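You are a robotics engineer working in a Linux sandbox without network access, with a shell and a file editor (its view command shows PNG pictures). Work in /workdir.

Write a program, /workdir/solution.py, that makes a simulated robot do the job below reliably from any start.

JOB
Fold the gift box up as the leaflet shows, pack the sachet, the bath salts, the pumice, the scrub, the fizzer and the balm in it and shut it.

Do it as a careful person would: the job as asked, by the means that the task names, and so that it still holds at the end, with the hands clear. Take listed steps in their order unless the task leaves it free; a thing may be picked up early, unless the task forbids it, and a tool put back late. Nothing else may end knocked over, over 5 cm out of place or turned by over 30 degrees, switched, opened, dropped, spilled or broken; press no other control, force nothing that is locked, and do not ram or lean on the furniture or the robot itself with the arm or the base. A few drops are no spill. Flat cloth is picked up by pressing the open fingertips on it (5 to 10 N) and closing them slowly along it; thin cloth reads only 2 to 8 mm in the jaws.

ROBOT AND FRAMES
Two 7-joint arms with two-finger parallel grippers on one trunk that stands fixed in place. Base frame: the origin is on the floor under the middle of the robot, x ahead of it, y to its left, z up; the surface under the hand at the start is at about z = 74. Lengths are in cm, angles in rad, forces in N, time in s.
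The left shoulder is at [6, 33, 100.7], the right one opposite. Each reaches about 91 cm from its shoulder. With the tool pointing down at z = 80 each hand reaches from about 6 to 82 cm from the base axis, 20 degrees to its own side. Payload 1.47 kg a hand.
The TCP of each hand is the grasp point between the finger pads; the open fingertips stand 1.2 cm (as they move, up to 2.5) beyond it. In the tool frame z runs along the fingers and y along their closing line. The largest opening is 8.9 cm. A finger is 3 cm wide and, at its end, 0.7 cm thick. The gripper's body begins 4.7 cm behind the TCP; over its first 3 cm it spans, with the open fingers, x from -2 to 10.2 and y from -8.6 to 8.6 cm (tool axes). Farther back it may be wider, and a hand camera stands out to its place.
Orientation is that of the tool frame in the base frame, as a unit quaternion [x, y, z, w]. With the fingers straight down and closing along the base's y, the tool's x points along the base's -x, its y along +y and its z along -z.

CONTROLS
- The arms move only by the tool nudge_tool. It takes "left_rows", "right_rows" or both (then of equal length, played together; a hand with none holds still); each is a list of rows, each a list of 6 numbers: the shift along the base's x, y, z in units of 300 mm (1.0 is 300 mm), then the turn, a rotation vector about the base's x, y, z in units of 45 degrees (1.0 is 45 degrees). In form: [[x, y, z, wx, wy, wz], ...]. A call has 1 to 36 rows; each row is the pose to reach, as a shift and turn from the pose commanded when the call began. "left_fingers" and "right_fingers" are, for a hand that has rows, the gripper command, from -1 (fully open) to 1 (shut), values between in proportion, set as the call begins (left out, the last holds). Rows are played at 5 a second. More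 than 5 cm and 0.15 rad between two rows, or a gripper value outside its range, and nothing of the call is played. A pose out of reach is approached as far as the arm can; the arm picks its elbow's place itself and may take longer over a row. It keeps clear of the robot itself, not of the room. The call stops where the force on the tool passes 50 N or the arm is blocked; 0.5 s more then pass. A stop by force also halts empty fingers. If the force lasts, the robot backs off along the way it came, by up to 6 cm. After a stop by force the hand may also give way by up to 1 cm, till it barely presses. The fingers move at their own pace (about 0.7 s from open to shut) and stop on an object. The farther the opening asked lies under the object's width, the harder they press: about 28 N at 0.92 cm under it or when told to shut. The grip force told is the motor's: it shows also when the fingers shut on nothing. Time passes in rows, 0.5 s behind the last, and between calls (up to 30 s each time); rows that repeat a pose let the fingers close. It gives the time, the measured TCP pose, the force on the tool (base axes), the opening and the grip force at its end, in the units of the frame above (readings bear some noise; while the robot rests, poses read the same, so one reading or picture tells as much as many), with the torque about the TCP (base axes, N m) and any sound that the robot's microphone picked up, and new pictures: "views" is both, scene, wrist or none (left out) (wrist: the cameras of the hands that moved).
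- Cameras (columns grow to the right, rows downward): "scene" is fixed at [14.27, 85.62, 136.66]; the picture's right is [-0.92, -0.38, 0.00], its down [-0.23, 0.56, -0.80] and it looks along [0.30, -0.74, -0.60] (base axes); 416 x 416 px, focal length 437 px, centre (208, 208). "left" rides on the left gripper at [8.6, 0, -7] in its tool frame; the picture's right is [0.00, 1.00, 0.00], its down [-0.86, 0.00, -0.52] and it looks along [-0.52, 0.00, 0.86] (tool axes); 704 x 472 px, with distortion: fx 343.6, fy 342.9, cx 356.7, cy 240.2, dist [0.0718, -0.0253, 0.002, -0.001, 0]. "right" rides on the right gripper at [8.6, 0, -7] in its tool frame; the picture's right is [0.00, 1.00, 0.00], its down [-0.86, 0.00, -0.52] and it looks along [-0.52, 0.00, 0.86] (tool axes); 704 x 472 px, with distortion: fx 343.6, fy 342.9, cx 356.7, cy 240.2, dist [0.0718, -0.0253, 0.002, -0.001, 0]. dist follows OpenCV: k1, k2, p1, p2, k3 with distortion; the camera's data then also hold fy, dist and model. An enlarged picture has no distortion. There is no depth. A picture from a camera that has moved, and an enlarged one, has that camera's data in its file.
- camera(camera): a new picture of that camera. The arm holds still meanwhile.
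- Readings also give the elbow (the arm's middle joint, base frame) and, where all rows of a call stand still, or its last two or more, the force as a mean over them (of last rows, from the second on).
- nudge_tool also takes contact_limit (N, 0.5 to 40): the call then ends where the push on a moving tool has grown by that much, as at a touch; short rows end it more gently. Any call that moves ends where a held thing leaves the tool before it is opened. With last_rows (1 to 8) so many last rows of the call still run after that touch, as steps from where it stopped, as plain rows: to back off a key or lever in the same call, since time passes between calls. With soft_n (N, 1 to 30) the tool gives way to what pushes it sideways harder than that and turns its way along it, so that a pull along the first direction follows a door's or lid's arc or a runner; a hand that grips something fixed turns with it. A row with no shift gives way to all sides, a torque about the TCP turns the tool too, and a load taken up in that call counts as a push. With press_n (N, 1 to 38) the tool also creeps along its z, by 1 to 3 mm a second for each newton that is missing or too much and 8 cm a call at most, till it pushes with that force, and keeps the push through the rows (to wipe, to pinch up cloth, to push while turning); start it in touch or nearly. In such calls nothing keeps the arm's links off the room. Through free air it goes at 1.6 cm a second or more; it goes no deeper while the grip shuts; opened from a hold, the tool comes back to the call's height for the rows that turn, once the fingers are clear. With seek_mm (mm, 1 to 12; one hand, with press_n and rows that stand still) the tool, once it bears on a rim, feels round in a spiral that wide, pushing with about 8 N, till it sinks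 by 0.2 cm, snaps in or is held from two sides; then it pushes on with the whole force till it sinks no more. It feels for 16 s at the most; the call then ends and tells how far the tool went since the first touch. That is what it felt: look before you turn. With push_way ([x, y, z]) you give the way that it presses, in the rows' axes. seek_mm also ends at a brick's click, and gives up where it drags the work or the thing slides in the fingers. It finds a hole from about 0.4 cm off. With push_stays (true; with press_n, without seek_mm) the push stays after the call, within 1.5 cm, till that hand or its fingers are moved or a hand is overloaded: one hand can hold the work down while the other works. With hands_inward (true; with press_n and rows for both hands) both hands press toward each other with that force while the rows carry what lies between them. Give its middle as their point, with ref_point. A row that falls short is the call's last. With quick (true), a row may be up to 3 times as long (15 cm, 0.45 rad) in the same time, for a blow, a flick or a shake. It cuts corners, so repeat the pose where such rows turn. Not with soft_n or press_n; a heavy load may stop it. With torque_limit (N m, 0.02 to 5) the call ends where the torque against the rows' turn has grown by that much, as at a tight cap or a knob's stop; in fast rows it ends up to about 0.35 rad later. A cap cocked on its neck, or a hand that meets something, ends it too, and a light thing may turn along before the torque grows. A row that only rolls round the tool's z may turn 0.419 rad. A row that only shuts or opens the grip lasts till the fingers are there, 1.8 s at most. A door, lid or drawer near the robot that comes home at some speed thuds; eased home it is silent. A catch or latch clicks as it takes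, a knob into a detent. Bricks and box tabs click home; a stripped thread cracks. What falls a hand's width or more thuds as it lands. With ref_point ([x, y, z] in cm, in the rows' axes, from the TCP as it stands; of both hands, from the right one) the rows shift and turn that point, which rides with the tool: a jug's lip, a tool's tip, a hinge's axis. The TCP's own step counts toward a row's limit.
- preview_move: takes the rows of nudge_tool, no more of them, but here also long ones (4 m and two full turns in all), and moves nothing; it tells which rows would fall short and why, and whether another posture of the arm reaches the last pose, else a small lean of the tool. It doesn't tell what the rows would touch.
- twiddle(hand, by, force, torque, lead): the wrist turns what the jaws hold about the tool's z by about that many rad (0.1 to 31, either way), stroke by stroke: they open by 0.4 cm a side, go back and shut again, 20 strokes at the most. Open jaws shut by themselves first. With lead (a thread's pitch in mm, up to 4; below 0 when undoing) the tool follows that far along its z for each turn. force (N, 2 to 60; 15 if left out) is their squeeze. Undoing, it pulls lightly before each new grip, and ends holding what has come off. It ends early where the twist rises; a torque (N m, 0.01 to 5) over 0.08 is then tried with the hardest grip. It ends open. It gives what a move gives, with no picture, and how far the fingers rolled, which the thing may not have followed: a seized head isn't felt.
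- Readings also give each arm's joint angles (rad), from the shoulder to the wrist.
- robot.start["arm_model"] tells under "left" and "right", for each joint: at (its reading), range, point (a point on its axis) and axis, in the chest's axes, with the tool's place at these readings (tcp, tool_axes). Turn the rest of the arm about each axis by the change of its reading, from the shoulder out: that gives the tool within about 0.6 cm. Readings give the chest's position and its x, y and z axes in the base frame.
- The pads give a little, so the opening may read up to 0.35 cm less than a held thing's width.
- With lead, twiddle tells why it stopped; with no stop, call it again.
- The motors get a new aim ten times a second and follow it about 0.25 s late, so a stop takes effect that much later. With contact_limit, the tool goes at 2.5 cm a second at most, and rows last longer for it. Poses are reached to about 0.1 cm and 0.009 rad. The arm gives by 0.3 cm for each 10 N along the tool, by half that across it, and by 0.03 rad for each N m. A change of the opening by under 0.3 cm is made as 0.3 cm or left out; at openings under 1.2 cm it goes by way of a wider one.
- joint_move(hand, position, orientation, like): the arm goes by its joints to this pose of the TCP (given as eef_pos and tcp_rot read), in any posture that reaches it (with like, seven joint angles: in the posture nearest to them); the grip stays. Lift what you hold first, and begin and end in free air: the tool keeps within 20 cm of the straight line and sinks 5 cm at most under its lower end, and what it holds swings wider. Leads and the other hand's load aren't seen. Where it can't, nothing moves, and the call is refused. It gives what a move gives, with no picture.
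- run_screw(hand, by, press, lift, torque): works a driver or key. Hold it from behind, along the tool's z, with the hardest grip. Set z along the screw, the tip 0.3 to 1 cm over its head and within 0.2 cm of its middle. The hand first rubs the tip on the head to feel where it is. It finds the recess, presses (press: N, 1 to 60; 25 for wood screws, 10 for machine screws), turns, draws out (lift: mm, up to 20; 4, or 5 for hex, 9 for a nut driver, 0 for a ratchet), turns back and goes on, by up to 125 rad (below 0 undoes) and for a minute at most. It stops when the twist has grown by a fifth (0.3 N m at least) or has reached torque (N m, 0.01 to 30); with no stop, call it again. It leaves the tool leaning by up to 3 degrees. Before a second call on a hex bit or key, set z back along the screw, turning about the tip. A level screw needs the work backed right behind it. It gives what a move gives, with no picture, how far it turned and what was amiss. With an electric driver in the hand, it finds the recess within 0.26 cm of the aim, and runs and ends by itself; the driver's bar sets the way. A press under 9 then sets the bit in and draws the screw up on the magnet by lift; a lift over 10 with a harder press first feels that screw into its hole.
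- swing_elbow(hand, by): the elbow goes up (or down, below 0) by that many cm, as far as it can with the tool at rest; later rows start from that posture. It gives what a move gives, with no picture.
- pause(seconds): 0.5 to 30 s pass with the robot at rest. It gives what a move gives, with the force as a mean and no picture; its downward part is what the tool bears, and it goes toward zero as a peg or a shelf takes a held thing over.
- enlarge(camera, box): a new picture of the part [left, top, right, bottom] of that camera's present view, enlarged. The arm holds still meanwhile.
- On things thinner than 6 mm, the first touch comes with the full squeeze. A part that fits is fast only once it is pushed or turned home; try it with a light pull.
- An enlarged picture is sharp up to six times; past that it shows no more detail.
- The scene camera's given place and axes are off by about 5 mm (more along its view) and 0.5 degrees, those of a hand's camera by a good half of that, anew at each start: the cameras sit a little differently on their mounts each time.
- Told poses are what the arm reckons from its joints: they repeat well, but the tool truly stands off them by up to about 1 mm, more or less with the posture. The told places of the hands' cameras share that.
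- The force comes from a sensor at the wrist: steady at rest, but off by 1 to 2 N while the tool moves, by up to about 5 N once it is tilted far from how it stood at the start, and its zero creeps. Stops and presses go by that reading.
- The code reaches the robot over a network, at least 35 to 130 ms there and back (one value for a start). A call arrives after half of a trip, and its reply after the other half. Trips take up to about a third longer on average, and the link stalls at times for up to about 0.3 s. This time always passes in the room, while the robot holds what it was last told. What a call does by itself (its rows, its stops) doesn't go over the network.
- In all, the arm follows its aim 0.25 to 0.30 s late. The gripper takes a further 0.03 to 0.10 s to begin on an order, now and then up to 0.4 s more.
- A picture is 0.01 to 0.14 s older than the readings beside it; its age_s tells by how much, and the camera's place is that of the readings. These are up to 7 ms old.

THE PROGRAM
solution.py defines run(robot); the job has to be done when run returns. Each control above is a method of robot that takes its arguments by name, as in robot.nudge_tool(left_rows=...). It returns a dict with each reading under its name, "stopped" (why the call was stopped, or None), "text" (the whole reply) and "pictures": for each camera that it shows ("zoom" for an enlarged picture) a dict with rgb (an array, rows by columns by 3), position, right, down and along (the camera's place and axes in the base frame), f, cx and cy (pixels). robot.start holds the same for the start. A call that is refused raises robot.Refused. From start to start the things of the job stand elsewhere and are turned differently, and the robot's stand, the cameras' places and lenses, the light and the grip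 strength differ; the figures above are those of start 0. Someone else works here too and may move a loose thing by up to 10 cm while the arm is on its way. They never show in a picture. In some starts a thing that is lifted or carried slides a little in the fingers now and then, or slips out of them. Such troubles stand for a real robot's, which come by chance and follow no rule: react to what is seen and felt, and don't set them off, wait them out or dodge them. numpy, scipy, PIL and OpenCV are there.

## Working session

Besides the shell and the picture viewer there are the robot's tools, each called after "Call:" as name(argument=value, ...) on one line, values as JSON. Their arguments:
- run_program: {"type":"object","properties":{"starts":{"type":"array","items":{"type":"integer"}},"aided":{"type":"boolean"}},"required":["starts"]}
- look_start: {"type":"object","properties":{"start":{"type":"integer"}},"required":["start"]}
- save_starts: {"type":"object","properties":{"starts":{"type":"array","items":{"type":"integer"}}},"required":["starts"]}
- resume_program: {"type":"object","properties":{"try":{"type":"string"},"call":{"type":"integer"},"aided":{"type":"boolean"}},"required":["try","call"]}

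Start 0 reads:
time_s: 0.0
left_eef_pos: [51.78, -0.27, 102.86]
left_tcp_rot: [-0.001, 1.0, 0.0, 0.0]
left_contact_force: [0.0, 0.0, 0.0]
left_moment: [0.0, 0.0, 0.0]
left_opening: 8.89
left_gripper_force: 0.1
left_joint angles: [0.33, 0.326, 0.368, 1.468, -0.119, 1.368, -2.436]
left_elbow: [18.7, 26.72, 126.89]
right_eef_pos: [29.93, -35.32, 104.8]
right_tcp_rot: [-0.001, 1.0, 0.0, 0.0]
right_contact_force: [0.0, 0.0, 0.0]
right_moment: [0.0, 0.0, 0.0]
right_opening: 8.89
right_gripper_force: 0.1
right_joint angles: [-1.169, -1.129, 0.581, 2.435, 0.529, 1.738, 2.342]
right_elbow: [-1.03, -9.2, 117.21]
chest position: [0.0, 0.0, 100.7]
chest axes: [[1.0, 0.0004, 0.0], [-0.0004, 1.0, 0.0], [0.0, 0.0, 1.0]]
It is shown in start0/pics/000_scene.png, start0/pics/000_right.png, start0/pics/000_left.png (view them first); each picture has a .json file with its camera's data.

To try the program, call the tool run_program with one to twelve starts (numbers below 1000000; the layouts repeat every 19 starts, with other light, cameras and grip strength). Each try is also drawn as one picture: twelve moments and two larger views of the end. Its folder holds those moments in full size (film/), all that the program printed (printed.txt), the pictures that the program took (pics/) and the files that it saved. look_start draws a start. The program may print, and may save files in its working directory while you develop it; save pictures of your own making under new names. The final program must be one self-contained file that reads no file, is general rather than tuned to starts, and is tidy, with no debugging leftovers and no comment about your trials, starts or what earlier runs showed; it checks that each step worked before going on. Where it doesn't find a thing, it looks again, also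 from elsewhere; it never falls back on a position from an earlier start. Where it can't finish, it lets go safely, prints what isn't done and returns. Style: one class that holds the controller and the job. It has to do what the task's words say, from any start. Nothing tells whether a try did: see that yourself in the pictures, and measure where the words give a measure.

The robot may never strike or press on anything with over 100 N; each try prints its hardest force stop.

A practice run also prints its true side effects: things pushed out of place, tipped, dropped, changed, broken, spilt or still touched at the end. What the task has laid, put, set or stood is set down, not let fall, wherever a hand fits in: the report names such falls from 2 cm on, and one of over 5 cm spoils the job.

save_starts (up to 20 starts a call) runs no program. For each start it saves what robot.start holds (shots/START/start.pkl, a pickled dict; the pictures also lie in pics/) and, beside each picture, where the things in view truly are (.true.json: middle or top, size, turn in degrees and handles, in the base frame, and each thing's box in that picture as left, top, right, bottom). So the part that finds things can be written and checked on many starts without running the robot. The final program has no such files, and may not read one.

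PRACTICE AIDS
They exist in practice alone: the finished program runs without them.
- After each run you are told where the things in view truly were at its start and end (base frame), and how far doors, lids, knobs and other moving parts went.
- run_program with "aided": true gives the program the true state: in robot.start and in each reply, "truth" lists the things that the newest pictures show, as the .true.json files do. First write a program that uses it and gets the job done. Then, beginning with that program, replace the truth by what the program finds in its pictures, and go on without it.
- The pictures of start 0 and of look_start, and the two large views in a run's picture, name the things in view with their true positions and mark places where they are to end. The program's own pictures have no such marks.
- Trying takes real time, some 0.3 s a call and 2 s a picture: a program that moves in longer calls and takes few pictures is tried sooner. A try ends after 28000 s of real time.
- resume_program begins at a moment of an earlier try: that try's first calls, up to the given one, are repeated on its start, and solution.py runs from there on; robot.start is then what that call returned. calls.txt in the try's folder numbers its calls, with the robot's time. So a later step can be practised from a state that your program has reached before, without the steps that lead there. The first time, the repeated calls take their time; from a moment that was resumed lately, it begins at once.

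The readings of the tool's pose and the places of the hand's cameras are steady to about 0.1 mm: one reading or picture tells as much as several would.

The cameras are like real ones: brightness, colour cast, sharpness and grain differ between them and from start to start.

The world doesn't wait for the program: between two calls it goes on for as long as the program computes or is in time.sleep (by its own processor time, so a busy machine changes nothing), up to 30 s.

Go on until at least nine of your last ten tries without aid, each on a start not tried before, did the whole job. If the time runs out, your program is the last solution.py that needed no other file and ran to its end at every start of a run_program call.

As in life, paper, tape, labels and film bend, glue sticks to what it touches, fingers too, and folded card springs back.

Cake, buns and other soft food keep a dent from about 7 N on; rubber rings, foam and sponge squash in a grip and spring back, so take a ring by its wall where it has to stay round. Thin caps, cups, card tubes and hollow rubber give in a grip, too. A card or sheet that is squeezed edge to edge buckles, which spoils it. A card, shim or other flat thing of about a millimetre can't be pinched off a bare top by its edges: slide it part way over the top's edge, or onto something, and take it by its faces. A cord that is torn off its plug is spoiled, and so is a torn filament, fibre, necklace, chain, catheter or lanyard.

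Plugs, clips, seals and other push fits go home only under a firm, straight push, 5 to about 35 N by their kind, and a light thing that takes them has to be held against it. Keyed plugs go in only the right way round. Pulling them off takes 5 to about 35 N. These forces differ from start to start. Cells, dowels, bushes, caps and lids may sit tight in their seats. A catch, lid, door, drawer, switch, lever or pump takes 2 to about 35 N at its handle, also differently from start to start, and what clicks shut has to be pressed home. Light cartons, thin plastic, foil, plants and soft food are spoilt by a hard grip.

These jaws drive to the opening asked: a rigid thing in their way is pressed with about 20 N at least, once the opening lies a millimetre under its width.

```bash
cd /workdir; ls -laR . | head -50; nproc; free -g; python3 -V; pip list 2>/dev/null | head -50
```

```text
.:
total 16
drwxr-xr-x  4 agent agent 4096 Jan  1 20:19 .
drwxr-xr-x 22 root  root  4096 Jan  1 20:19 ..
drwxr-xr-x  2 agent agent 4096 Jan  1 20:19 pics
drwxr-xr-x  3 agent agent 4096 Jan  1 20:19 start0

./pics:
total 8
drwxr-xr-x 2 agent agent 4096 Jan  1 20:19 .
drwxr-xr-x 4 agent agent 4096 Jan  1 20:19 ..

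./start0:
total 12
drwxr-xr-x 3 agent agent 4096 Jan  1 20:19 .
drwxr-xr-x 4 agent agent 4096 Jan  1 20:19 ..
drwxr-xr-x 2 agent agent 4096 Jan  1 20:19 pics

./start0/pics:
total 1072
drwxr-xr-x 2 agent agent   4096 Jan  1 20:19 .
drwxr-xr-x 3 agent agent   4096 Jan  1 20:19 ..
-rw-r--r-- 1 agent agent    268 Jan  1  1970 000_left.json
-rw-r--r-- 1 agent agent 416602 Jan  1  1970 000_left.png
-rw-r--r-- 1 agent agent    271 Jan  1  1970 000_right.json
-rw-r--r-- 1 agent agent 385045 Jan  1  1970 000_right.png
-rw-r--r-- 1 agent agent    197 Jan  1  1970 000_scene.json
-rw-r--r-- 1 agent agent 269922 Jan  1  1970 000_scene.png
2
               total        used        free      shared  buff/cache   available
Mem:               3           0           3           0           0           3
Swap:              0           0           0
Python 3.13.15
```

View /workdir/start0/pics/000_scene.png

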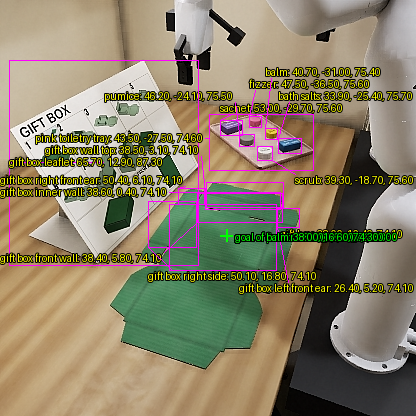

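View /workdir/start0/pics/000_right.png

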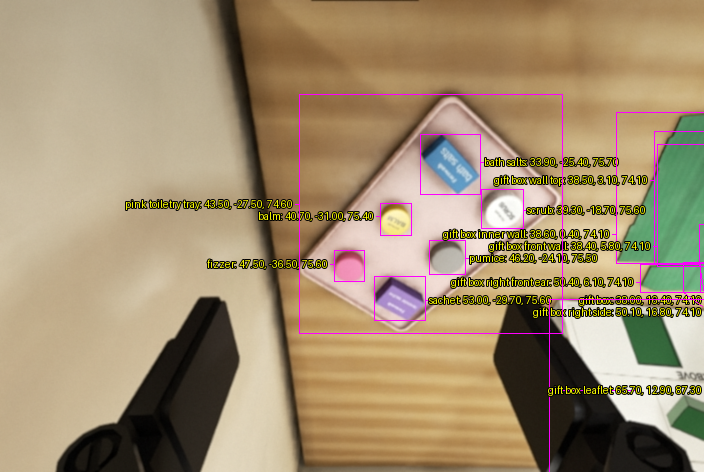

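View /workdir/start0/pics/000_left.png

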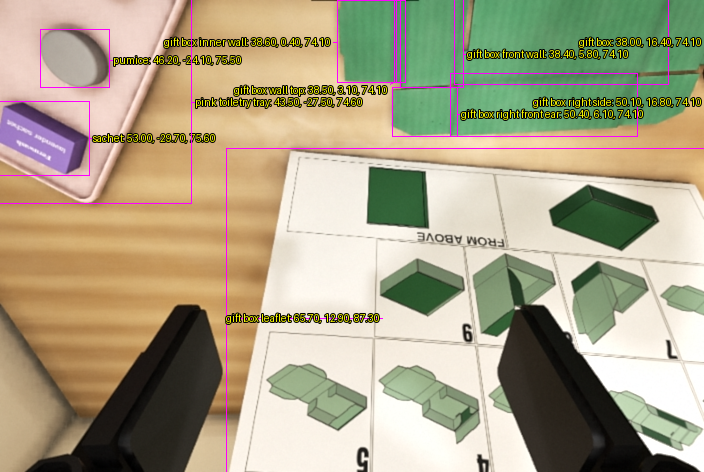

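Call:
save_starts(starts=[0,1,2,3,4,5,6,7,8,9,10,11,12,13,14,15,16,17,18])

```text
shots/0: start.pkl, pics/000_scene.true.json, pics/000_right.true.json, pics/000_left.true.json
shots/1: start.pkl, pics/000_scene.true.json, pics/000_right.true.json, pics/000_left.true.json
shots/2: start.pkl, pics/000_scene.true.json, pics/000_right.true.json, pics/000_left.true.json
shots/3: start.pkl, pics/000_scene.true.json, pics/000_right.true.json, pics/000_left.true.json
shots/4: start.pkl, pics/000_scene.true.json, pics/000_right.true.json, pics/000_left.true.json
shots/5: start.pkl, pics/000_scene.true.json, pics/000_right.true.json, pics/000_left.true.json
shots/6: start.pkl, pics/000_scene.true.json, pics/000_right.true.json, pics/000_left.true.json
shots/7: start.pkl, pics/000_scene.true.json, pics/000_right.true.json, pics/000_left.true.json
shots/8: start.pkl, pics/000_scene.true.json, pics/000_right.true.json, pics/000_left.true.json
shots/9: start.pkl, pics/000_scene.true.json, pics/000_right.true.json, pics/000_left.true.json
shots/10: start.pkl, pics/000_scene.true.json, pics/000_right.true.json, pics/000_left.true.json
shots/11: start.pkl, pics/000_scene.true.json, pics/000_right.true.json, pics/000_left.true.json
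shots/12: start.pkl, pics/000_scene.true.json, pics/000_right.true.json, pics/000_left.true.json
shots/13: start.pkl, pics/000_scene.true.json, pics/000_right.true.json, pics/000_left.true.json
shots/14: start.pkl, pics/000_scene.true.json, pics/000_right.true.json, pics/000_left.true.json
shots/15: start.pkl, pics/000_scene.true.json, pics/000_right.true.json, pics/000_left.true.json
shots/16: start.pkl, pics/000_scene.true.json, pics/000_right.true.json, pics/000_left.true.json
shots/17: start.pkl, pics/000_scene.true.json, pics/000_right.true.json, pics/000_left.true.json
shots/18: start.pkl, pics/000_scene.true.json, pics/000_right.true.json, pics/000_left.true.json
```

```bash
cd /workdir; cat start0/pics/*.json; ls shots shots/0 shots/0/*; python3 -c "import cv2,scipy,numpy;print(cv2.__version__,scipy.__version__,numpy.__version__)"; python3 -c "import matplotlib"; python3 -c "import mujoco"
```

```text
{"position": [43.25, -0.23, 109.84], "right": [-0.0012, 1.0, 0.0015], "down": [0.856, 0.0003, 0.5169], "along": [0.5169, 0.0019, -0.856], "f": 343.6, "cx": 356.7, "cy": 240.2, "fy": 342.9, "dist": [0.0718, -0.0253, 0.002, -0.001, 0], "model": "radial", "age_s": 0.014}{"position": [21.26, -35.36, 111.86], "right": [-0.0014, 1.0, 0.0017], "down": [0.8558, 0.0002, 0.5174], "along": [0.5174, 0.0022, -0.8558], "f": 343.6, "cx": 356.7, "cy": 240.2, "fy": 342.9, "dist": [0.0718, -0.0253, 0.002, -0.001, 0], "model": "radial", "age_s": 0.024}{"position": [14.27, 85.62, 136.66], "right": [-0.9247, -0.3807, 0.0], "down": [-0.2287, 0.5554, -0.7996], "along": [0.3044, -0.7393, -0.6006], "f": 436.7, "cx": 208.0, "cy": 208.0, "age_s": 0.124}shots/0/start.pkl

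shots:
0
1
10
11
12
13
14
15
16
17
18
2
3
4
5
6
7
8
9

shots/0:
pics
start.pkl

shots/0/pics:
000_left.json
000_left.png
000_left.true.json
000_right.json
000_right.png
000_right.true.json
000_scene.json
000_scene.png
000_scene.true.json
4.12.0 1.16.1 2.3.5Traceback (most recent call last):
  File "<string>", line 1, in <module>
    import matplotlib
ModuleNotFoundError: No module named 'matplotlib'
```

```bash
cd /workdir; cat shots/0/pics/000_scene.true.json; echo; python3 -c "
import pickle
s=pickle.load(open('shots/0/start.pkl','rb'))
for k,v in s.items():
    if k!='pictures': print(k, v)
for k,v in s['pictures'].items(): print(k, {a:(b if a!='rgb' else b.shape) for a,b in v.items()})
"; python3 -c "import mujoco; print(mujoco.__version__)"
```

```text
{"time_s": 0.0, "things": [{"name": "gift box", "centre": [38.0, 16.4, 74.1], "size": [19.3, 16.3, 0.3], "yaw": 2.0, "tilt": 0, "foot_top_z": [74.0, 74.3], "box": [169, 204, 276, 270]}, {"name": "sachet", "centre": [53.0, -29.7, 75.6], "size": [5.6, 3.8, 2.1], "yaw": -125.0, "tilt": 0, "foot_top_z": [74.6, 76.7], "box": [220, 120, 242, 135]}, {"name": "gift box inside", "top": [38.0, 16.6, 74.3], "size": [16.6, 12.6], "yaw": 2.0}, {"name": "bath salts", "centre": [33.9, -25.4, 75.7], "size": [5.8, 3.0, 2.2], "yaw": -134.0, "tilt": 0, "foot_top_z": [74.6, 76.8], "box": [278, 138, 301, 153]}, {"name": "pumice", "centre": [46.2, -24.1, 75.5], "size": [4.2, 4.2, 1.9], "yaw": -129.0, "tilt": 0, "foot_top_z": [74.6, 76.5], "box": [239, 134, 254, 146]}, {"name": "scrub", "centre": [39.3, -18.7, 75.6], "size": [4.2, 4.2, 2.0], "yaw": -137.0, "tilt": 0, "foot_top_z": [74.6, 76.6], "box": [257, 146, 272, 160]}, {"name": "fizzer", "centre": [47.5, -36.5, 75.6], "size": [3.8, 3.8, 2.0], "yaw": -129.0, "tilt": 0, "foot_top_z": [74.6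, 76.6], "box": [249, 116, 261, 127]}, {"name": "balm", "centre": [40.7, -31.0, 75.4], "size": [3.6, 3.6, 1.7], "yaw": -119.0, "tilt": 0, "foot_top_z": [74.6, 76.3], "box": [265, 128, 277, 139]}, {"name": "gift box leaflet", "centre": [65.7, 12.9, 87.3], "size": [42.0, 19.3, 26.5], "yaw": -95.0, "tilt": 0, "foot_top_z": [74.0, 100.5], "box": [9, 60, 198, 265]}, {"name": "gift box right front ear", "centre": [50.4, 6.1, 74.1], "handles": [[50.1, 3.8, 74.1]], "moves": "turns", "axis": [-1.0, -0.04, 0.0], "pivot": [50.4, 9.0, 74.1], "now": -0.0, "shut_open": [90.0, 0.0], "box": [178, 188, 204, 204]}, {"name": "gift box inner wall", "centre": [38.6, 0.4, 74.1], "handles": [[38.6, -1.2, 74.1]], "moves": "turns", "axis": [-1.0, -0.04, 0.0], "pivot": [38.5, 2.8, 74.1], "now": 0.0, "shut_open": [90.0, 0.0], "box": [206, 182, 283, 207]}, {"name": "gift box wall top", "centre": [38.5, 3.1, 74.1], "moves": "turns", "axis": [-1.0, -0.04, 0.0], "pivot": [38.5, 3.4, 74.1], "now": -0.0, "shut_open": [90.0, 0.0], "box": [205, 192, 280, 209]}, {"name": "gift box front wall", "centre": [38.4, 5.8, 74.1], "moves": "turns", "axis": [-1.0, -0.04, 0.0], "pivot": [38.3, 8.2, 74.1], "now": -0.0, "shut_open": [90.0, 0.0], "box": [197, 193, 282, 222]}, {"name": "gift box right side", "centre": [50.1, 16.8, 74.1], "moves": "turns", "axis": [0.04, -1.0, 0.0], "pivot": [47.7, 16.7, 74.1], "now": 0.0, "shut_open": [90.0, 0.0], "box": [148, 201, 196, 247]}, {"name": "pink toiletry tray", "centre": [43.5, -27.5, 74.6], "size": [19.0, 28.0, 1.3], "yaw": -129.0, "tilt": 0, "foot_top_z": [74.0, 75.3], "box": [209, 114, 313, 170]}, {"name": "gift box left front ear", "centre": [26.4, 5.2, 74.1], "handles": [[27.4, 3.0, 74.1]], "moves": "turns", "axis": [-1.0, -0.04, 0.0], "pivot": [26.2, 8.1, 74.1], "now":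 -0.0, "shut_open": [90.0, 0.0], "box": [277, 208, 299, 227]}]}
stopped None
text time_s: 0.0
left_eef_pos: [51.78, -0.27, 102.86]
left_tcp_rot: [-0.001, 1.0, 0.0, 0.0]
left_contact_force: [0.0, 0.0, 0.0]
left_moment: [0.0, 0.0, 0.0]
left_opening: 8.89
left_gripper_force: 0.1
left_joint angles: [0.33, 0.326, 0.368, 1.468, -0.119, 1.368, -2.436]
left_elbow: [18.7, 26.72, 126.89]
right_eef_pos: [29.93, -35.32, 104.8]
right_tcp_rot: [-0.001, 1.0, 0.0, 0.0]
right_contact_force: [0.0, 0.0, 0.0]
right_moment: [0.0, 0.0, 0.0]
right_opening: 8.89
right_gripper_force: 0.1
right_joint angles: [-1.169, -1.129, 0.581, 2.435, 0.529, 1.738, 2.342]
right_elbow: [-1.03, -9.2, 117.21]
chest position: [0.0, 0.0, 100.7]
chest axes: [[1.0, 0.0004, 0.0], [-0.0004, 1.0, 0.0], [0.0, 0.0, 1.0]]
time_s 0.0
left_eef_pos [51.78, -0.27, 102.86]
left_tcp_rot [-0.001, 1.0, 0.0, 0.0]
left_contact_force [0.0, 0.0, 0.0]
left_moment [0.0, 0.0, 0.0]
left_opening 8.89
left_gripper_force 0.1
left_joint angles [0.33, 0.326, 0.368, 1.468, -0.119, 1.368, -2.436]
left_elbow [18.7, 26.72, 126.89]
right_eef_pos [29.93, -35.32, 104.8]
right_tcp_rot [-0.001, 1.0, 0.0, 0.0]
right_contact_force [0.0, 0.0, 0.0]
right_moment [0.0, 0.0, 0.0]
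right_opening 8.89
right_gripper_force 0.1
right_joint angles [-1.169, -1.129, 0.581, 2.435, 0.529, 1.738, 2.342]
right_elbow [-1.03, -9.2, 117.21]
chest position [0.0, 0.0, 100.7]
chest axes [[1.0, 0.0004, 0.0], [-0.0004, 1.0, 0.0], [0.0, 0.0, 1.0]]
arm_model {'left': {'at': [0.33039, 0.32638, 0.36826, 1.46869, -0.11816, 1.36869, -2.43613], 'range': [[-3.05433, 3.05433], [-2.02458, 2.05949], [-3.05433, 3.05433], [-0.05236, 3.15905], [-3.05433, 3.05433], [-1.65806, 3.10669], [-3.05433, 3.05433]], 'point': [[6.0, 33.0, 0.0], [6.0, 33.0, 0.0], [14.89, 29.95, 27.75], [18.66, 26.66, 26.18], [45.99, 4.62, 26.84], [45.99, 4.62, 26.84], [51.78, -0.3, 17.14]], 'axis': [[0.0, 0.0, -1.0], [0.3244, 0.9459, 0.0], [-0.3033, 0.104, -0.9472], [0.6252, 0.7719, -0.1154], [-0.7463, 0.6345, 0.201], [0.6477, 0.7619, 0.0], [0.0002, -0.0002, 1.0]], 'slides': [False, False, False, False, False, False, False], 'tcp': [51.78, -0.3, 2.16], 'tool_axes': [[-1.0, -0.0008, 0.0002], [-0.0008, 1.0, 0.0002], [-0.0002, 0.0002, -1.0]]}, 'right': {'at': [-1.16867, -1.12975, 0.58137, 2.43473, 0.52814, 1.73817, 2.34241], 'range': [[-3.05433, 3.05433], [-2.02458, 2.05949], [-3.05433, 3.05433], [-0.05236, 3.15905], [-3.05433, 3.05433], [-1.65806, 3.10669], [-3.05433, 3.05433]], 'point': [[6.0, -33.0, 0.0], [6.0, -33.0, 0.0], [-4.37, -8.62, 12.51], [-0.98, -9.21, 16.48], [24.6, -29.89, 28.77], [24.6, -29.89, 28.77], [29.9, -35.33, 19.07]], 'axis': [[0.0, 0.0, 1.0], [0.9202, 0.3914, 0.0], [-0.3539, 0.8322, 0.4269], [0.6773, 0.5428, -0.4966], [0.688, -0.7065, 0.1662], [0.7164, 0.6977, 0.0005], [0.0, 0.0006, -1.0]], 'slides': [False, False, False, False, False, False, False], 'tcp': [29.9, -35.32, 4.09], 'tool_axes': [[-1.0, -0.0007, 0.0], [-0.0007, 1.0, 0.0006], [0.0, 0.0006, -1.0]]}}
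scene {'position': array([ 14.27,  85.62, 136.66]), 'right': array([-0.9247, -0.3807,  0.    ]), 'down': array([-0.2287,  0.5554, -0.7996]), 'along': array([ 0.3044, -0.7393, -0.6006]), 'f': 436.7, 'cx': 208.0, 'cy': 208.0, 'age_s': 0.124, 'rgb': (416, 416, 3)}
right {'position': array([ 21.26, -35.36, 111.86]), 'right': array([-0.0014,  1.    ,  0.0017]), 'down': array([8.558e-01, 2.000e-04, 5.174e-01]), 'along': array([ 0.5174,  0.0022, -0.8558]), 'f': 343.6, 'cx': 356.7, 'cy': 240.2, 'fy': 342.9, 'dist': array([ 0.0718, -0.0253,  0.002 , -0.001 ,  0.    ]), 'model': 'radial', 'age_s': 0.024, 'rgb': (472, 704, 3)}
left {'position': array([ 43.25,  -0.23, 109.84]), 'right': array([-0.0012,  1.    ,  0.0015]), 'down': array([8.560e-01, 3.000e-04, 5.169e-01]), 'along': array([ 0.5169,  0.0019, -0.856 ]), 'f': 343.6, 'cx': 356.7, 'cy': 240.2, 'fy': 342.9, 'dist': array([ 0.0718, -0.0253,  0.002 , -0.001 ,  0.    ]), 'model': 'radial', 'age_s': 0.014, 'rgb': (472, 704, 3)}
3.10.0
```

```bash
cd /workdir; mkdir -p v; cat > mont.py <<'E'
import sys, cv2, numpy as np
def mont(files, out, cols=4, scale=1.0):
    ims=[cv2.imread(f) if isinstance(f,str) else f for f in files]
    ims=[cv2.resize(i,None,fx=scale,fy=scale,interpolation=cv2.INTER_AREA if scale<1 else cv2.INTER_CUBIC) for i in ims]
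    h=max(i.shape[0] for i in ims); w=max(i.shape[1] for i in ims)
    rows=(len(ims)+cols-1)//cols
    M=np.zeros((rows*h,cols*w,3),np.uint8)
    for k,i in enumerate(ims):
        r,c=divmod(k,cols); M[r*h:r*h+i.shape[0],c*w:c*w+i.shape[1]]=i
        if isinstance(files[k],str): cv2.putText(M,'/'.join(files[k].split('/')[-3:])[-36:],(c*w+3,r*h+14),0,0.45,(0,0,255),1)
    cv2.imwrite(out,M)
if __name__=='__main__':
    mont(sys.argv[4:],sys.argv[1],int(sys.argv[2]),float(sys.argv[3]))
E
python3 mont.py v/a.png 4 1 $(for i in $(seq 0 11); do echo shots/$i/pics/000_scene.png; done)
python3 mont.py v/b.png 4 1 $(for i in $(seq 12 18); do echo shots/$i/pics/000_scene.png; done)
python3 - <<'E'
import json,pickle
for i in range(19):
    T={}
    for c in ['scene','left','right']:
        for t in json.load(open(f'shots/{i}/pics/000_{c}.true.json'))['things']: T[t['name']]=t
    s=pickle.load(open(f'shots/{i}/start.pkl','rb'))
    print(i, s['left_eef_pos'], s['right_eef_pos'], s['chest position'], s['pictures']['scene']['position'])
    for n in sorted(T):
        t=T[n]
        if 'size' in t: print('   ',n,t.get('centre',t.get('top')),t['size'],t['yaw'])
E
```

```text
0 [51.78, -0.27, 102.86] [29.93, -35.32, 104.8] [0.0, 0.0, 100.7] [ 14.27  85.62 136.66]
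    balm [40.7, -31.0, 75.4] [3.6, 3.6, 1.7] -119.0
    bath salts [33.9, -25.4, 75.7] [5.8, 3.0, 2.2] -134.0
    fizzer [47.5, -36.5, 75.6] [3.8, 3.8, 2.0] -129.0
    gift box [38.0, 16.4, 74.1] [19.3, 16.3, 0.3] 2.0
    gift box inside [38.0, 16.6, 74.3] [16.6, 12.6] 2.0
    gift box leaflet [65.7, 12.9, 87.3] [42.0, 19.3, 26.5] -95.0
    pink toiletry tray [43.5, -27.5, 74.6] [19.0, 28.0, 1.3] -129.0
    pumice [46.2, -24.1, 75.5] [4.2, 4.2, 1.9] -129.0
    sachet [53.0, -29.7, 75.6] [5.6, 3.8, 2.1] -125.0
    scrub [39.3, -18.7, 75.6] [4.2, 4.2, 2.0] -137.0
1 [43.73, 15.08, 102.8] [48.08, -22.63, 100.24] [0.01, 0.01, 100.7] [ 45.    78.28 157.82]
    balm [70.5, -10.2, 75.4] [3.6, 3.6, 1.7] 71.0
    bath salts [78.1, -14.5, 75.7] [5.8, 3.0, 2.2] 56.0
    fizzer [62.8, -5.8, 75.6] [3.8, 3.8, 2.0] 61.0
    gift box [67.9, 23.4, 74.1] [19.3, 16.3, 0.3] 38.0
    gift box inside [67.8, 23.6, 74.3] [16.6, 12.6] 38.0
    pink toiletry tray [68.3, -14.0, 74.6] [19.0, 28.0, 1.3] 61.0
    pumice [66.2, -17.9, 75.5] [4.2, 4.2, 1.9] 61.0
    sachet [58.6, -13.4, 75.6] [5.6, 3.8, 2.1] 65.0
    scrub [74.0, -22.0, 75.6] [4.2, 4.2, 2.0] 53.0
2 [48.54, 12.32, 103.02] [38.86, -25.13, 108.27] [-0.01, -0.02, 100.69] [  5.53   0.21 208.79]
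    balm [51.4, -24.7, 75.4] [3.6, 3.6, 1.7] -124.0
    bath salts [45.2, -18.5, 75.7] [5.8, 3.0, 2.2] -139.0
    fizzer [57.7, -30.9, 75.6] [3.8, 3.8, 2.0] -134.0
    gift box [50.4, 15.8, 74.1] [19.3, 16.3, 0.3] 5.0
    gift box inside [50.4, 16.0, 74.3] [16.6, 12.6] 5.0
    pumice [57.6, -18.4, 75.5] [4.2, 4.2, 1.9] -134.0
    sachet [63.7, -24.7, 75.6] [5.6, 3.8, 2.1] -130.0
    scrub [51.2, -12.4, 75.6] [4.2, 4.2, 2.0] -142.0
3 [50.02, 16.7, 98.15] [42.39, -18.47, 108.23] [-0.01, -0.0, 100.7] [ 28.46  10.97 185.12]
    balm [60.6, -15.6, 75.4] [3.6, 3.6, 1.7] -10.0
    bath salts [57.4, -23.9, 75.7] [5.8, 3.0, 2.2] -25.0
    fizzer [63.7, -7.4, 75.6] [3.8, 3.8, 2.0] -20.0
    gift box [57.6, 26.9, 74.1] [19.3, 16.3, 0.3] -8.0
    gift box inside [57.7, 27.0, 74.3] [16.6, 12.6] -8.0
    pumice [52.3, -12.6, 75.5] [4.2, 4.2, 1.9] -20.0
    sachet [55.6, -4.4, 75.6] [5.6, 3.8, 2.1] -16.0
    scrub [49.4, -20.8, 75.6] [4.2, 4.2, 2.0] -28.0
4 [38.48, 7.4, 105.7] [40.68, -22.12, 108.26] [-0.0, -0.01, 100.71] [ 27.32  23.16 182.39]
    balm [52.1, -25.3, 75.4] [3.6, 3.6, 1.7] -51.0
    bath salts [44.4, -29.5, 75.7] [5.8, 3.0, 2.2] -66.0
    fizzer [59.9, -21.2, 75.6] [3.8, 3.8, 2.0] -61.0
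    gift box [57.3, 16.7, 74.1] [19.3, 16.3, 0.3] 9.0
    gift box inside [57.3, 16.9, 74.3] [16.6, 12.6] 9.0
    pink toiletry tray [50.0, -21.5, 74.6] [19.0, 28.0, 1.3] -61.0
    pumice [47.9, -17.6, 75.5] [4.2, 4.2, 1.9] -61.0
    sachet [55.7, -13.6, 75.6] [5.6, 3.8, 2.1] -57.0
    scrub [40.2, -22.0, 75.6] [4.2, 4.2, 2.0] -69.0
5 [38.79, 5.37, 108.29] [39.94, -23.4, 108.24] [0.01, -0.0, 100.69] [ -3.4   76.47 143.88]
    balm [47.9, -20.4, 75.4] [3.6, 3.6, 1.7] -161.0
    bath salts [46.6, -11.7, 75.7] [5.8, 3.0, 2.2] -176.0
    fizzer [49.2, -29.1, 75.6] [3.8, 3.8, 2.0] -171.0
    gift box [44.0, 20.7, 74.1] [19.3, 16.3, 0.3] 35.0
    gift box inside [43.9, 20.8, 74.3] [16.6, 12.6] 35.0
    pink toiletry tray [52.2, -19.7, 74.6] [19.0, 28.0, 1.3] -171.0
    pumice [56.6, -19.0, 75.5] [4.2, 4.2, 1.9] -171.0
    sachet [57.7, -27.7, 75.6] [5.6, 3.8, 2.1] -167.0
    scrub [55.1, -10.3, 75.6] [4.2, 4.2, 2.0] -179.0
6 [43.81, 14.92, 100.1] [47.17, -21.86, 98.68] [-0.01, 0.0, 100.69] [ 12.2   32.22 213.95]
    balm [56.3, -11.1, 75.4] [3.6, 3.6, 1.7] 90.0
    bath salts [64.9, -12.8, 75.7] [5.8, 3.0, 2.2] 75.0
    fizzer [47.6, -9.5, 75.6] [3.8, 3.8, 2.0] 80.0
    gift box [59.8, 25.8, 74.1] [19.3, 16.3, 0.3] -4.0
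    gift box inside [59.8, 25.9, 74.3] [16.6, 12.6] -4.0
    pink toiletry tray [55.5, -15.5, 74.6] [19.0, 28.0, 1.3] 80.0
    pumice [54.7, -19.8, 75.5] [4.2, 4.2, 1.9] 80.0
    sachet [46.1, -18.1, 75.6] [5.6, 3.8, 2.1] 84.0
    scrub [63.4, -21.2, 75.6] [4.2, 4.2, 2.0] 72.0
7 [46.22, -2.23, 100.72] [40.34, -35.01, 106.23] [0.01, 0.01, 100.69] [  4.58 103.12 153.89]
    balm [55.7, -30.9, 75.4] [3.6, 3.6, 1.7] 15.0
    bath salts [56.4, -39.7, 75.7] [5.8, 3.0, 2.2] 0.0
    fizzer [55.1, -22.1, 75.6] [3.8, 3.8, 2.0] 5.0
    gift box [42.4, 7.2, 74.1] [19.3, 16.3, 0.3] -6.0
    gift box inside [42.4, 7.4, 74.3] [16.6, 12.6] -6.0
    gift box leaflet [70.1, 10.2, 87.3] [42.0, 19.3, 26.5] -98.0
    pumice [47.0, -31.7, 75.5] [4.2, 4.2, 1.9] 5.0
    sachet [46.4, -22.9, 75.6] [5.6, 3.8, 2.1] 9.0
    scrub [47.8, -40.4, 75.6] [4.2, 4.2, 2.0] -3.0
8 [37.7, 10.63, 107.15] [40.87, -21.71, 105.97] [0.0, -0.01, 100.69] [ 47.45  14.09 182.9 ]
    balm [61.4, -14.5, 75.4] [3.6, 3.6, 1.7] 178.0
    bath salts [63.3, -5.9, 75.7] [5.8, 3.0, 2.2] 163.0
    fizzer [59.5, -23.1, 75.6] [3.8, 3.8, 2.0] 168.0
    gift box [66.1, 29.2, 74.1] [19.3, 16.3, 0.3] -4.0
    gift box inside [66.2, 29.4, 74.3] [16.6, 12.6] -4.0
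    pink toiletry tray [65.7, -15.4, 74.6] [19.0, 28.0, 1.3] 168.0
    pumice [70.0, -16.3, 75.5] [4.2, 4.2, 1.9] 168.0
    sachet [68.0, -24.9, 75.6] [5.6, 3.8, 2.1] 172.0
    scrub [71.7, -7.7, 75.6] [4.2, 4.2, 2.0] 160.0
9 [43.46, 15.94, 99.18] [39.99, -23.27, 105.06] [-0.01, 0.02, 100.7] [ 13.47   5.98 173.23]
    balm [61.6, -12.2, 75.4] [3.6, 3.6, 1.7] 90.0
    bath salts [70.3, -13.8, 75.7] [5.8, 3.0, 2.2] 75.0
    fizzer [53.0, -10.7, 75.6] [3.8, 3.8, 2.0] 80.0
    gift box [52.3, 18.1, 74.1] [19.3, 16.3, 0.3] 7.0
    gift box inside [52.2, 18.3, 74.3] [16.6, 12.6] 7.0
    pumice [60.2, -20.9, 75.5] [4.2, 4.2, 1.9] 80.0
    sachet [51.5, -19.3, 75.6] [5.6, 3.8, 2.1] 84.0
    scrub [68.9, -22.3, 75.6] [4.2, 4.2, 2.0] 72.0
10 [45.34, 9.24, 97.66] [43.32, -31.21, 104.78] [-0.01, 0.01, 100.71] [ 26.83  -9.4  181.75]
    balm [47.0, -25.0, 75.4] [3.6, 3.6, 1.7] -134.0
    bath salts [41.9, -17.8, 75.7] [5.8, 3.0, 2.2] -149.0
    fizzer [52.1, -32.1, 75.6] [3.8, 3.8, 2.0] -144.0
    gift box [52.0, 16.9, 74.1] [19.3, 16.3, 0.3] 32.0
    gift box inside [51.9, 17.0, 74.3] [16.6, 12.6] 32.0
    pumice [54.1, -19.8, 75.5] [4.2, 4.2, 1.9] -144.0
    sachet [59.1, -27.0, 75.6] [5.6, 3.8, 2.1] -140.0
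    scrub [48.8, -12.7, 75.6] [4.2, 4.2, 2.0] -152.0
11 [45.08, 10.61, 104.73] [50.21, -38.67, 99.41] [0.0, -0.0, 100.7] [  2.24  70.12 149.3 ]
    balm [47.4, -24.0, 75.4] [3.6, 3.6, 1.7] -85.0
    bath salts [38.7, -23.1, 75.7] [5.8, 3.0, 2.2] -100.0
    fizzer [56.2, -24.8, 75.6] [3.8, 3.8, 2.0] -95.0
    gift box [38.5, 17.1, 74.1] [19.3, 16.3, 0.3] 4.0
    gift box inside [38.5, 17.2, 74.3] [16.6, 12.6] 4.0
    gift box leaflet [65.5, 15.9, 87.3] [42.0, 19.3, 26.5] -98.0
    pink toiletry tray [47.8, -19.6, 74.6] [19.0, 28.0, 1.3] -95.0
    pumice [48.2, -15.2, 75.5] [4.2, 4.2, 1.9] -95.0
    sachet [57.0, -16.2, 75.6] [5.6, 3.8, 2.1] -91.0
    scrub [39.5, -14.5, 75.6] [4.2, 4.2, 2.0] -103.0
12 [46.26, 1.17, 104.0] [38.12, -86.42, 102.41] [-0.0, -0.01, 100.71] [ -1.21  81.32 138.68]
    balm [41.3, -18.4, 75.4] [3.6, 3.6, 1.7] 81.0
    bath salts [49.5, -21.4, 75.7] [5.8, 3.0, 2.2] 66.0
    fizzer [33.0, -15.4, 75.6] [3.8, 3.8, 2.0] 71.0
    gift box [46.7, 19.7, 74.1] [19.3, 16.3, 0.3] 5.0
    gift box inside [46.7, 19.9, 74.3] [16.6, 12.6] 5.0
    gift box leaflet [72.8, 9.5, 87.3] [42.0, 19.3, 26.5] -85.0
    pumice [38.3, -26.7, 75.5] [4.2, 4.2, 1.9] 71.0
    sachet [30.1, -23.6, 75.6] [5.6, 3.8, 2.1] 75.0
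    scrub [46.7, -29.5, 75.6] [4.2, 4.2, 2.0] 63.0
13 [45.14, 10.21, 100.28] [48.18, -20.64, 98.2] [-0.01, 0.0, 100.71] [ 33.23  16.45 181.81]
    balm [64.6, -17.6, 75.4] [3.6, 3.6, 1.7] -2.0
    bath salts [62.7, -26.2, 75.7] [5.8, 3.0, 2.2] -17.0
    fizzer [66.5, -9.0, 75.6] [3.8, 3.8, 2.0] -12.0
    gift box [53.7, 25.8, 74.1] [19.3, 16.3, 0.3] -23.0
    gift box inside [53.7, 26.0, 74.3] [16.6, 12.6] -23.0
    pink toiletry tray [60.2, -16.7, 74.6] [19.0, 28.0, 1.3] -12.0
    pumice [55.9, -15.8, 75.5] [4.2, 4.2, 1.9] -12.0
    sachet [57.9, -7.2, 75.6] [5.6, 3.8, 2.1] -8.0
    scrub [54.2, -24.4, 75.6] [4.2, 4.2, 2.0] -20.0
14 [46.28, 0.96, 101.41] [31.97, -41.39, 98.62] [-0.0, 0.01, 100.69] [  2.24 -14.29 175.93]
    balm [36.9, -27.9, 75.4] [3.6, 3.6, 1.7] 22.0
    bath salts [38.7, -36.5, 75.7] [5.8, 3.0, 2.2] 7.0
    fizzer [35.1, -19.2, 75.6] [3.8, 3.8, 2.0] 12.0
    gift box [33.8, 13.2, 74.1] [19.3, 16.3, 0.3] -10.0
    gift box inside [33.9, 13.3, 74.3] [16.6, 12.6] -10.0
    gift box leaflet [67.4, 9.0, 87.3] [42.0, 19.3, 26.5] -96.0
    pink toiletry tray [32.6, -28.8, 74.6] [19.0, 28.0, 1.3] 12.0
    pumice [28.3, -29.7, 75.5] [4.2, 4.2, 1.9] 12.0
    sachet [26.6, -21.1, 75.6] [5.6, 3.8, 2.1] 16.0
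    scrub [30.3, -38.3, 75.6] [4.2, 4.2, 2.0] 4.0
15 [45.44, 8.66, 100.09] [47.1, -25.19, 102.11] [-0.0, 0.01, 100.7] [ 28.27  -2.26 176.74]
    balm [55.6, -14.7, 75.4] [3.6, 3.6, 1.7] 73.0
    bath salts [63.4, -18.8, 75.7] [5.8, 3.0, 2.2] 58.0
    fizzer [47.8, -10.6, 75.6] [3.8, 3.8, 2.0] 63.0
    gift box [52.5, 15.0, 74.1] [19.3, 16.3, 0.3] 14.0
    gift box inside [52.5, 15.2, 74.3] [16.6, 12.6] 14.0
    pink toiletry tray [53.6, -18.6, 74.6] [19.0, 28.0, 1.3] 63.0
    pumice [51.6, -22.5, 75.5] [4.2, 4.2, 1.9] 63.0
    sachet [43.9, -18.4, 75.6] [5.6, 3.8, 2.1] 67.0
    scrub [59.5, -26.4, 75.6] [4.2, 4.2, 2.0] 55.0
16 [41.31, 21.0, 104.09] [41.73, -20.04, 108.22] [0.02, 0.0, 100.71] [ 36.24  46.47 176.9 ]
    balm [67.4, -14.2, 75.4] [3.6, 3.6, 1.7] 12.0
    bath salts [67.6, -23.0, 75.7] [5.8, 3.0, 2.2] -3.0
    fizzer [67.2, -5.4, 75.6] [3.8, 3.8, 2.0] 2.0
    gift box [58.4, 28.8, 74.1] [19.3, 16.3, 0.3] 4.0
    gift box inside [58.4, 29.0, 74.3] [16.6, 12.6] 4.0
    pink toiletry tray [63.0, -14.3, 74.6] [19.0, 28.0, 1.3] 2.0
    pumice [58.6, -14.5, 75.5] [4.2, 4.2, 1.9] 2.0
    sachet [58.5, -5.7, 75.6] [5.6, 3.8, 2.1] 6.0
    scrub [59.0, -23.3, 75.6] [4.2, 4.2, 2.0] -6.0
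17 [46.25, -0.52, 105.88] [44.24, -39.32, 108.23] [-0.01, -0.0, 100.7] [  2.6   76.05 135.29]
    balm [44.6, -27.9, 75.4] [3.6, 3.6, 1.7] 19.0
    bath salts [45.8, -36.6, 75.7] [5.8, 3.0, 2.2] 4.0
    fizzer [43.3, -19.2, 75.6] [3.8, 3.8, 2.0] 9.0
    gift box [42.9, 12.2, 74.1] [19.3, 16.3, 0.3] 18.0
    gift box inside [42.8, 12.4, 74.3] [16.6, 12.6] 18.0
    gift box leaflet [73.4, -3.0, 87.3] [42.0, 19.3, 26.5] -98.0
    pink toiletry tray [40.2, -28.6, 74.6] [19.0, 28.0, 1.3] 9.0
    pumice [35.9, -29.2, 75.5] [4.2, 4.2, 1.9] 9.0
    sachet [34.7, -20.5, 75.6] [5.6, 3.8, 2.1] 13.0
    scrub [37.3, -37.9, 75.6] [4.2, 4.2, 2.0] 1.0
18 [42.26, 18.87, 101.93] [34.48, -18.64, 100.34] [-0.02, 0.0, 100.68] [ 14.76  83.16 146.52]
    balm [53.0, -20.8, 75.4] [3.6, 3.6, 1.7] -79.0
    bath salts [44.2, -20.8, 75.7] [5.8, 3.0, 2.2] -94.0
    fizzer [61.8, -20.8, 75.6] [3.8, 3.8, 2.0] -89.0
    gift box [42.1, 22.1, 74.1] [19.3, 16.3, 0.3] 5.0
    gift box inside [42.1, 22.3, 74.3] [16.6, 12.6] 5.0
    pumice [52.9, -12.0, 75.5] [4.2, 4.2, 1.9] -89.0
    sachet [61.7, -12.1, 75.6] [5.6, 3.8, 2.1] -85.0
    scrub [44.1, -12.2, 75.6] [4.2, 4.2, 2.0] -97.0
```

View /workdir/v/a.png

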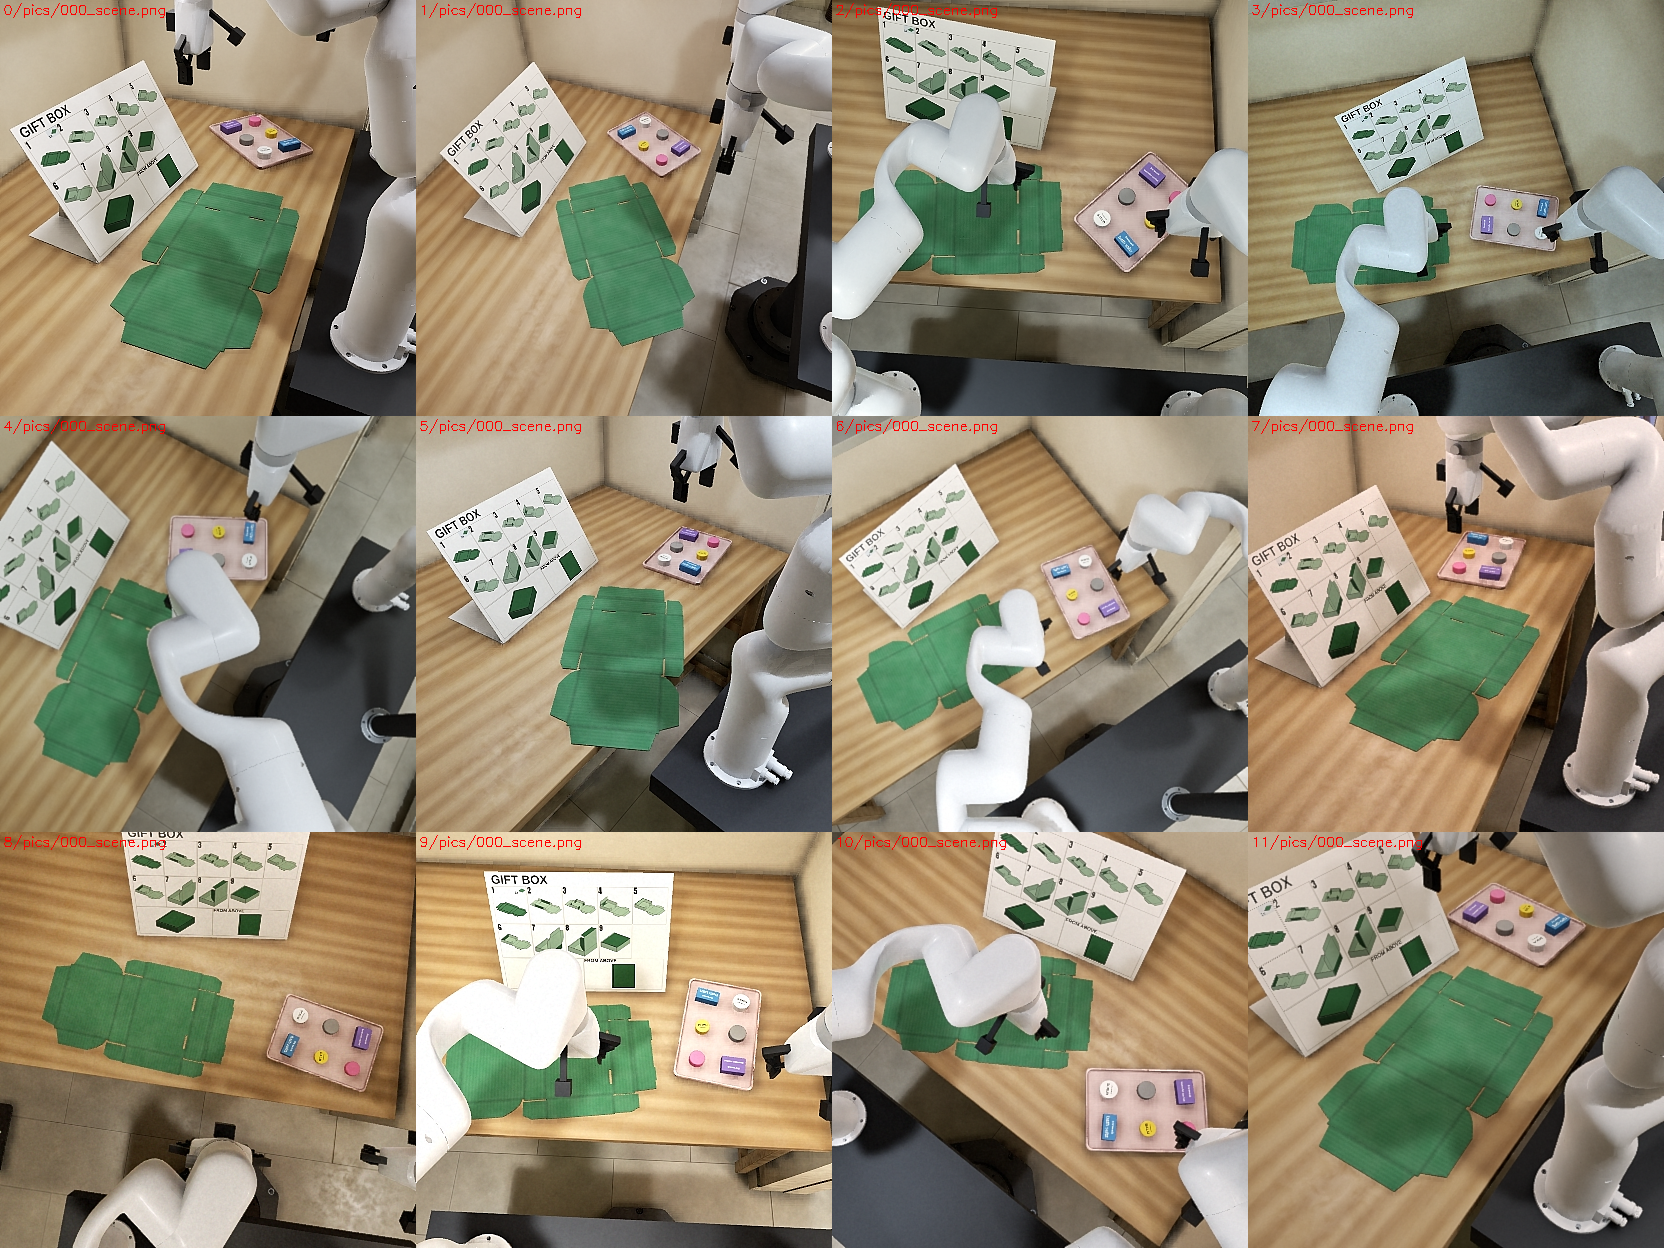

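View /workdir/v/b.png

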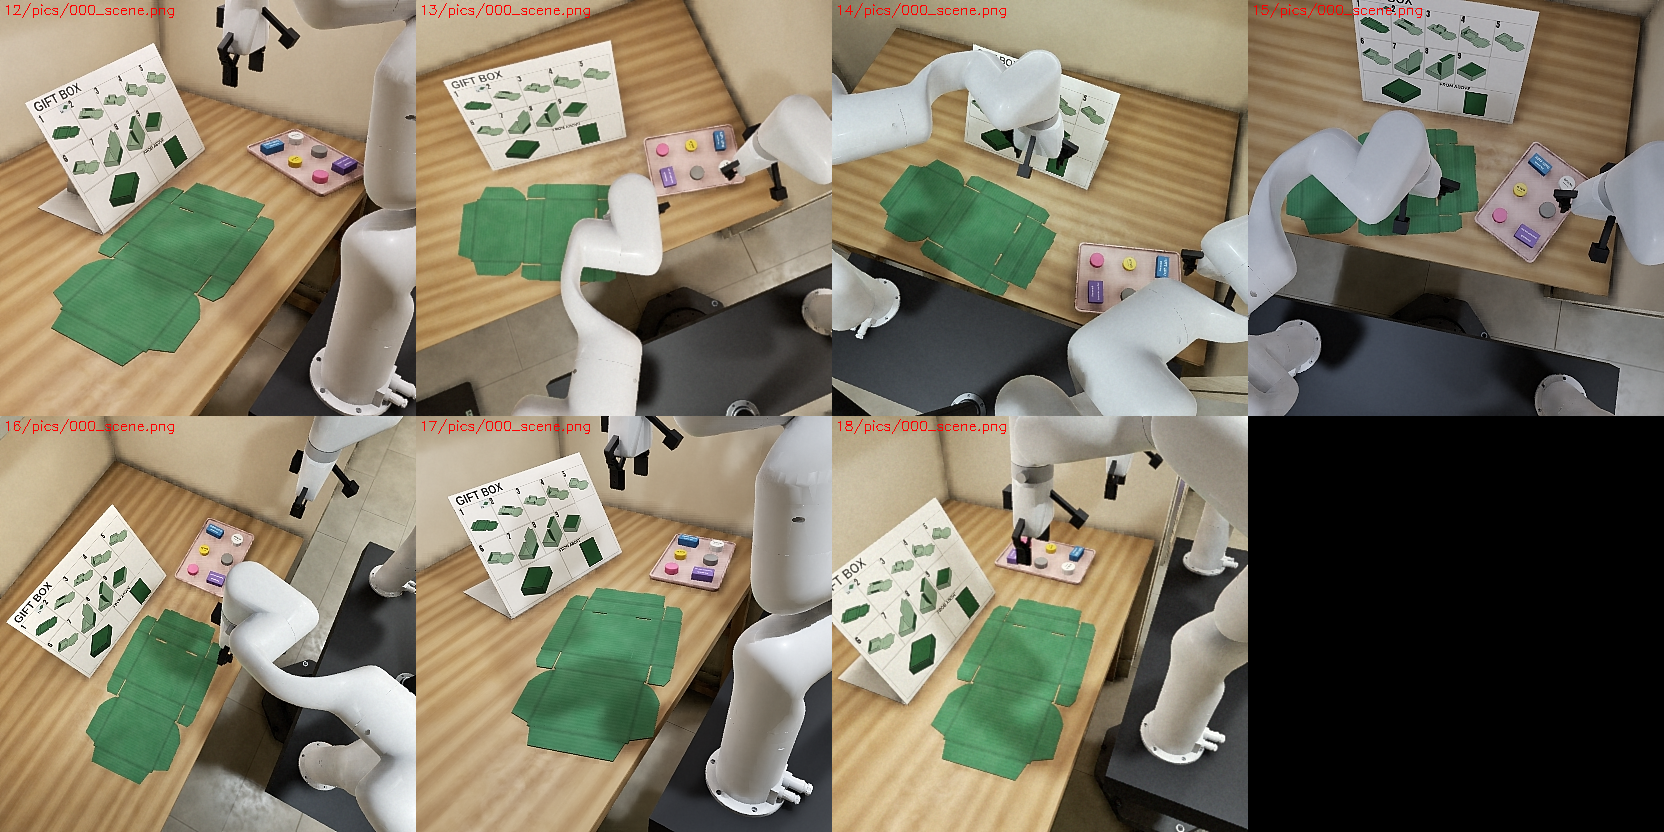

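```bash
cd /workdir; cat > solution.py <<'E'
import numpy as np, cv2, json
def run(robot):
    def z(cam, box):
        r=robot.enlarge(camera=cam, box=box)
        print(r['text'][:300])
    z('scene',[115,0,295,110])
    for b in ([125,0,195,70],[175,0,245,70],[225,0,295,70],[125,40,195,110],[175,40,245,110],[225,40,295,110]): z('scene',b)
    z('scene',[20,110,230,270])
    z('scene',[20,110,130,220])
    z('scene',[120,120,230,260])
    print(json.dumps(robot.start.get('truth')))
E
```

```text
(no output)
```

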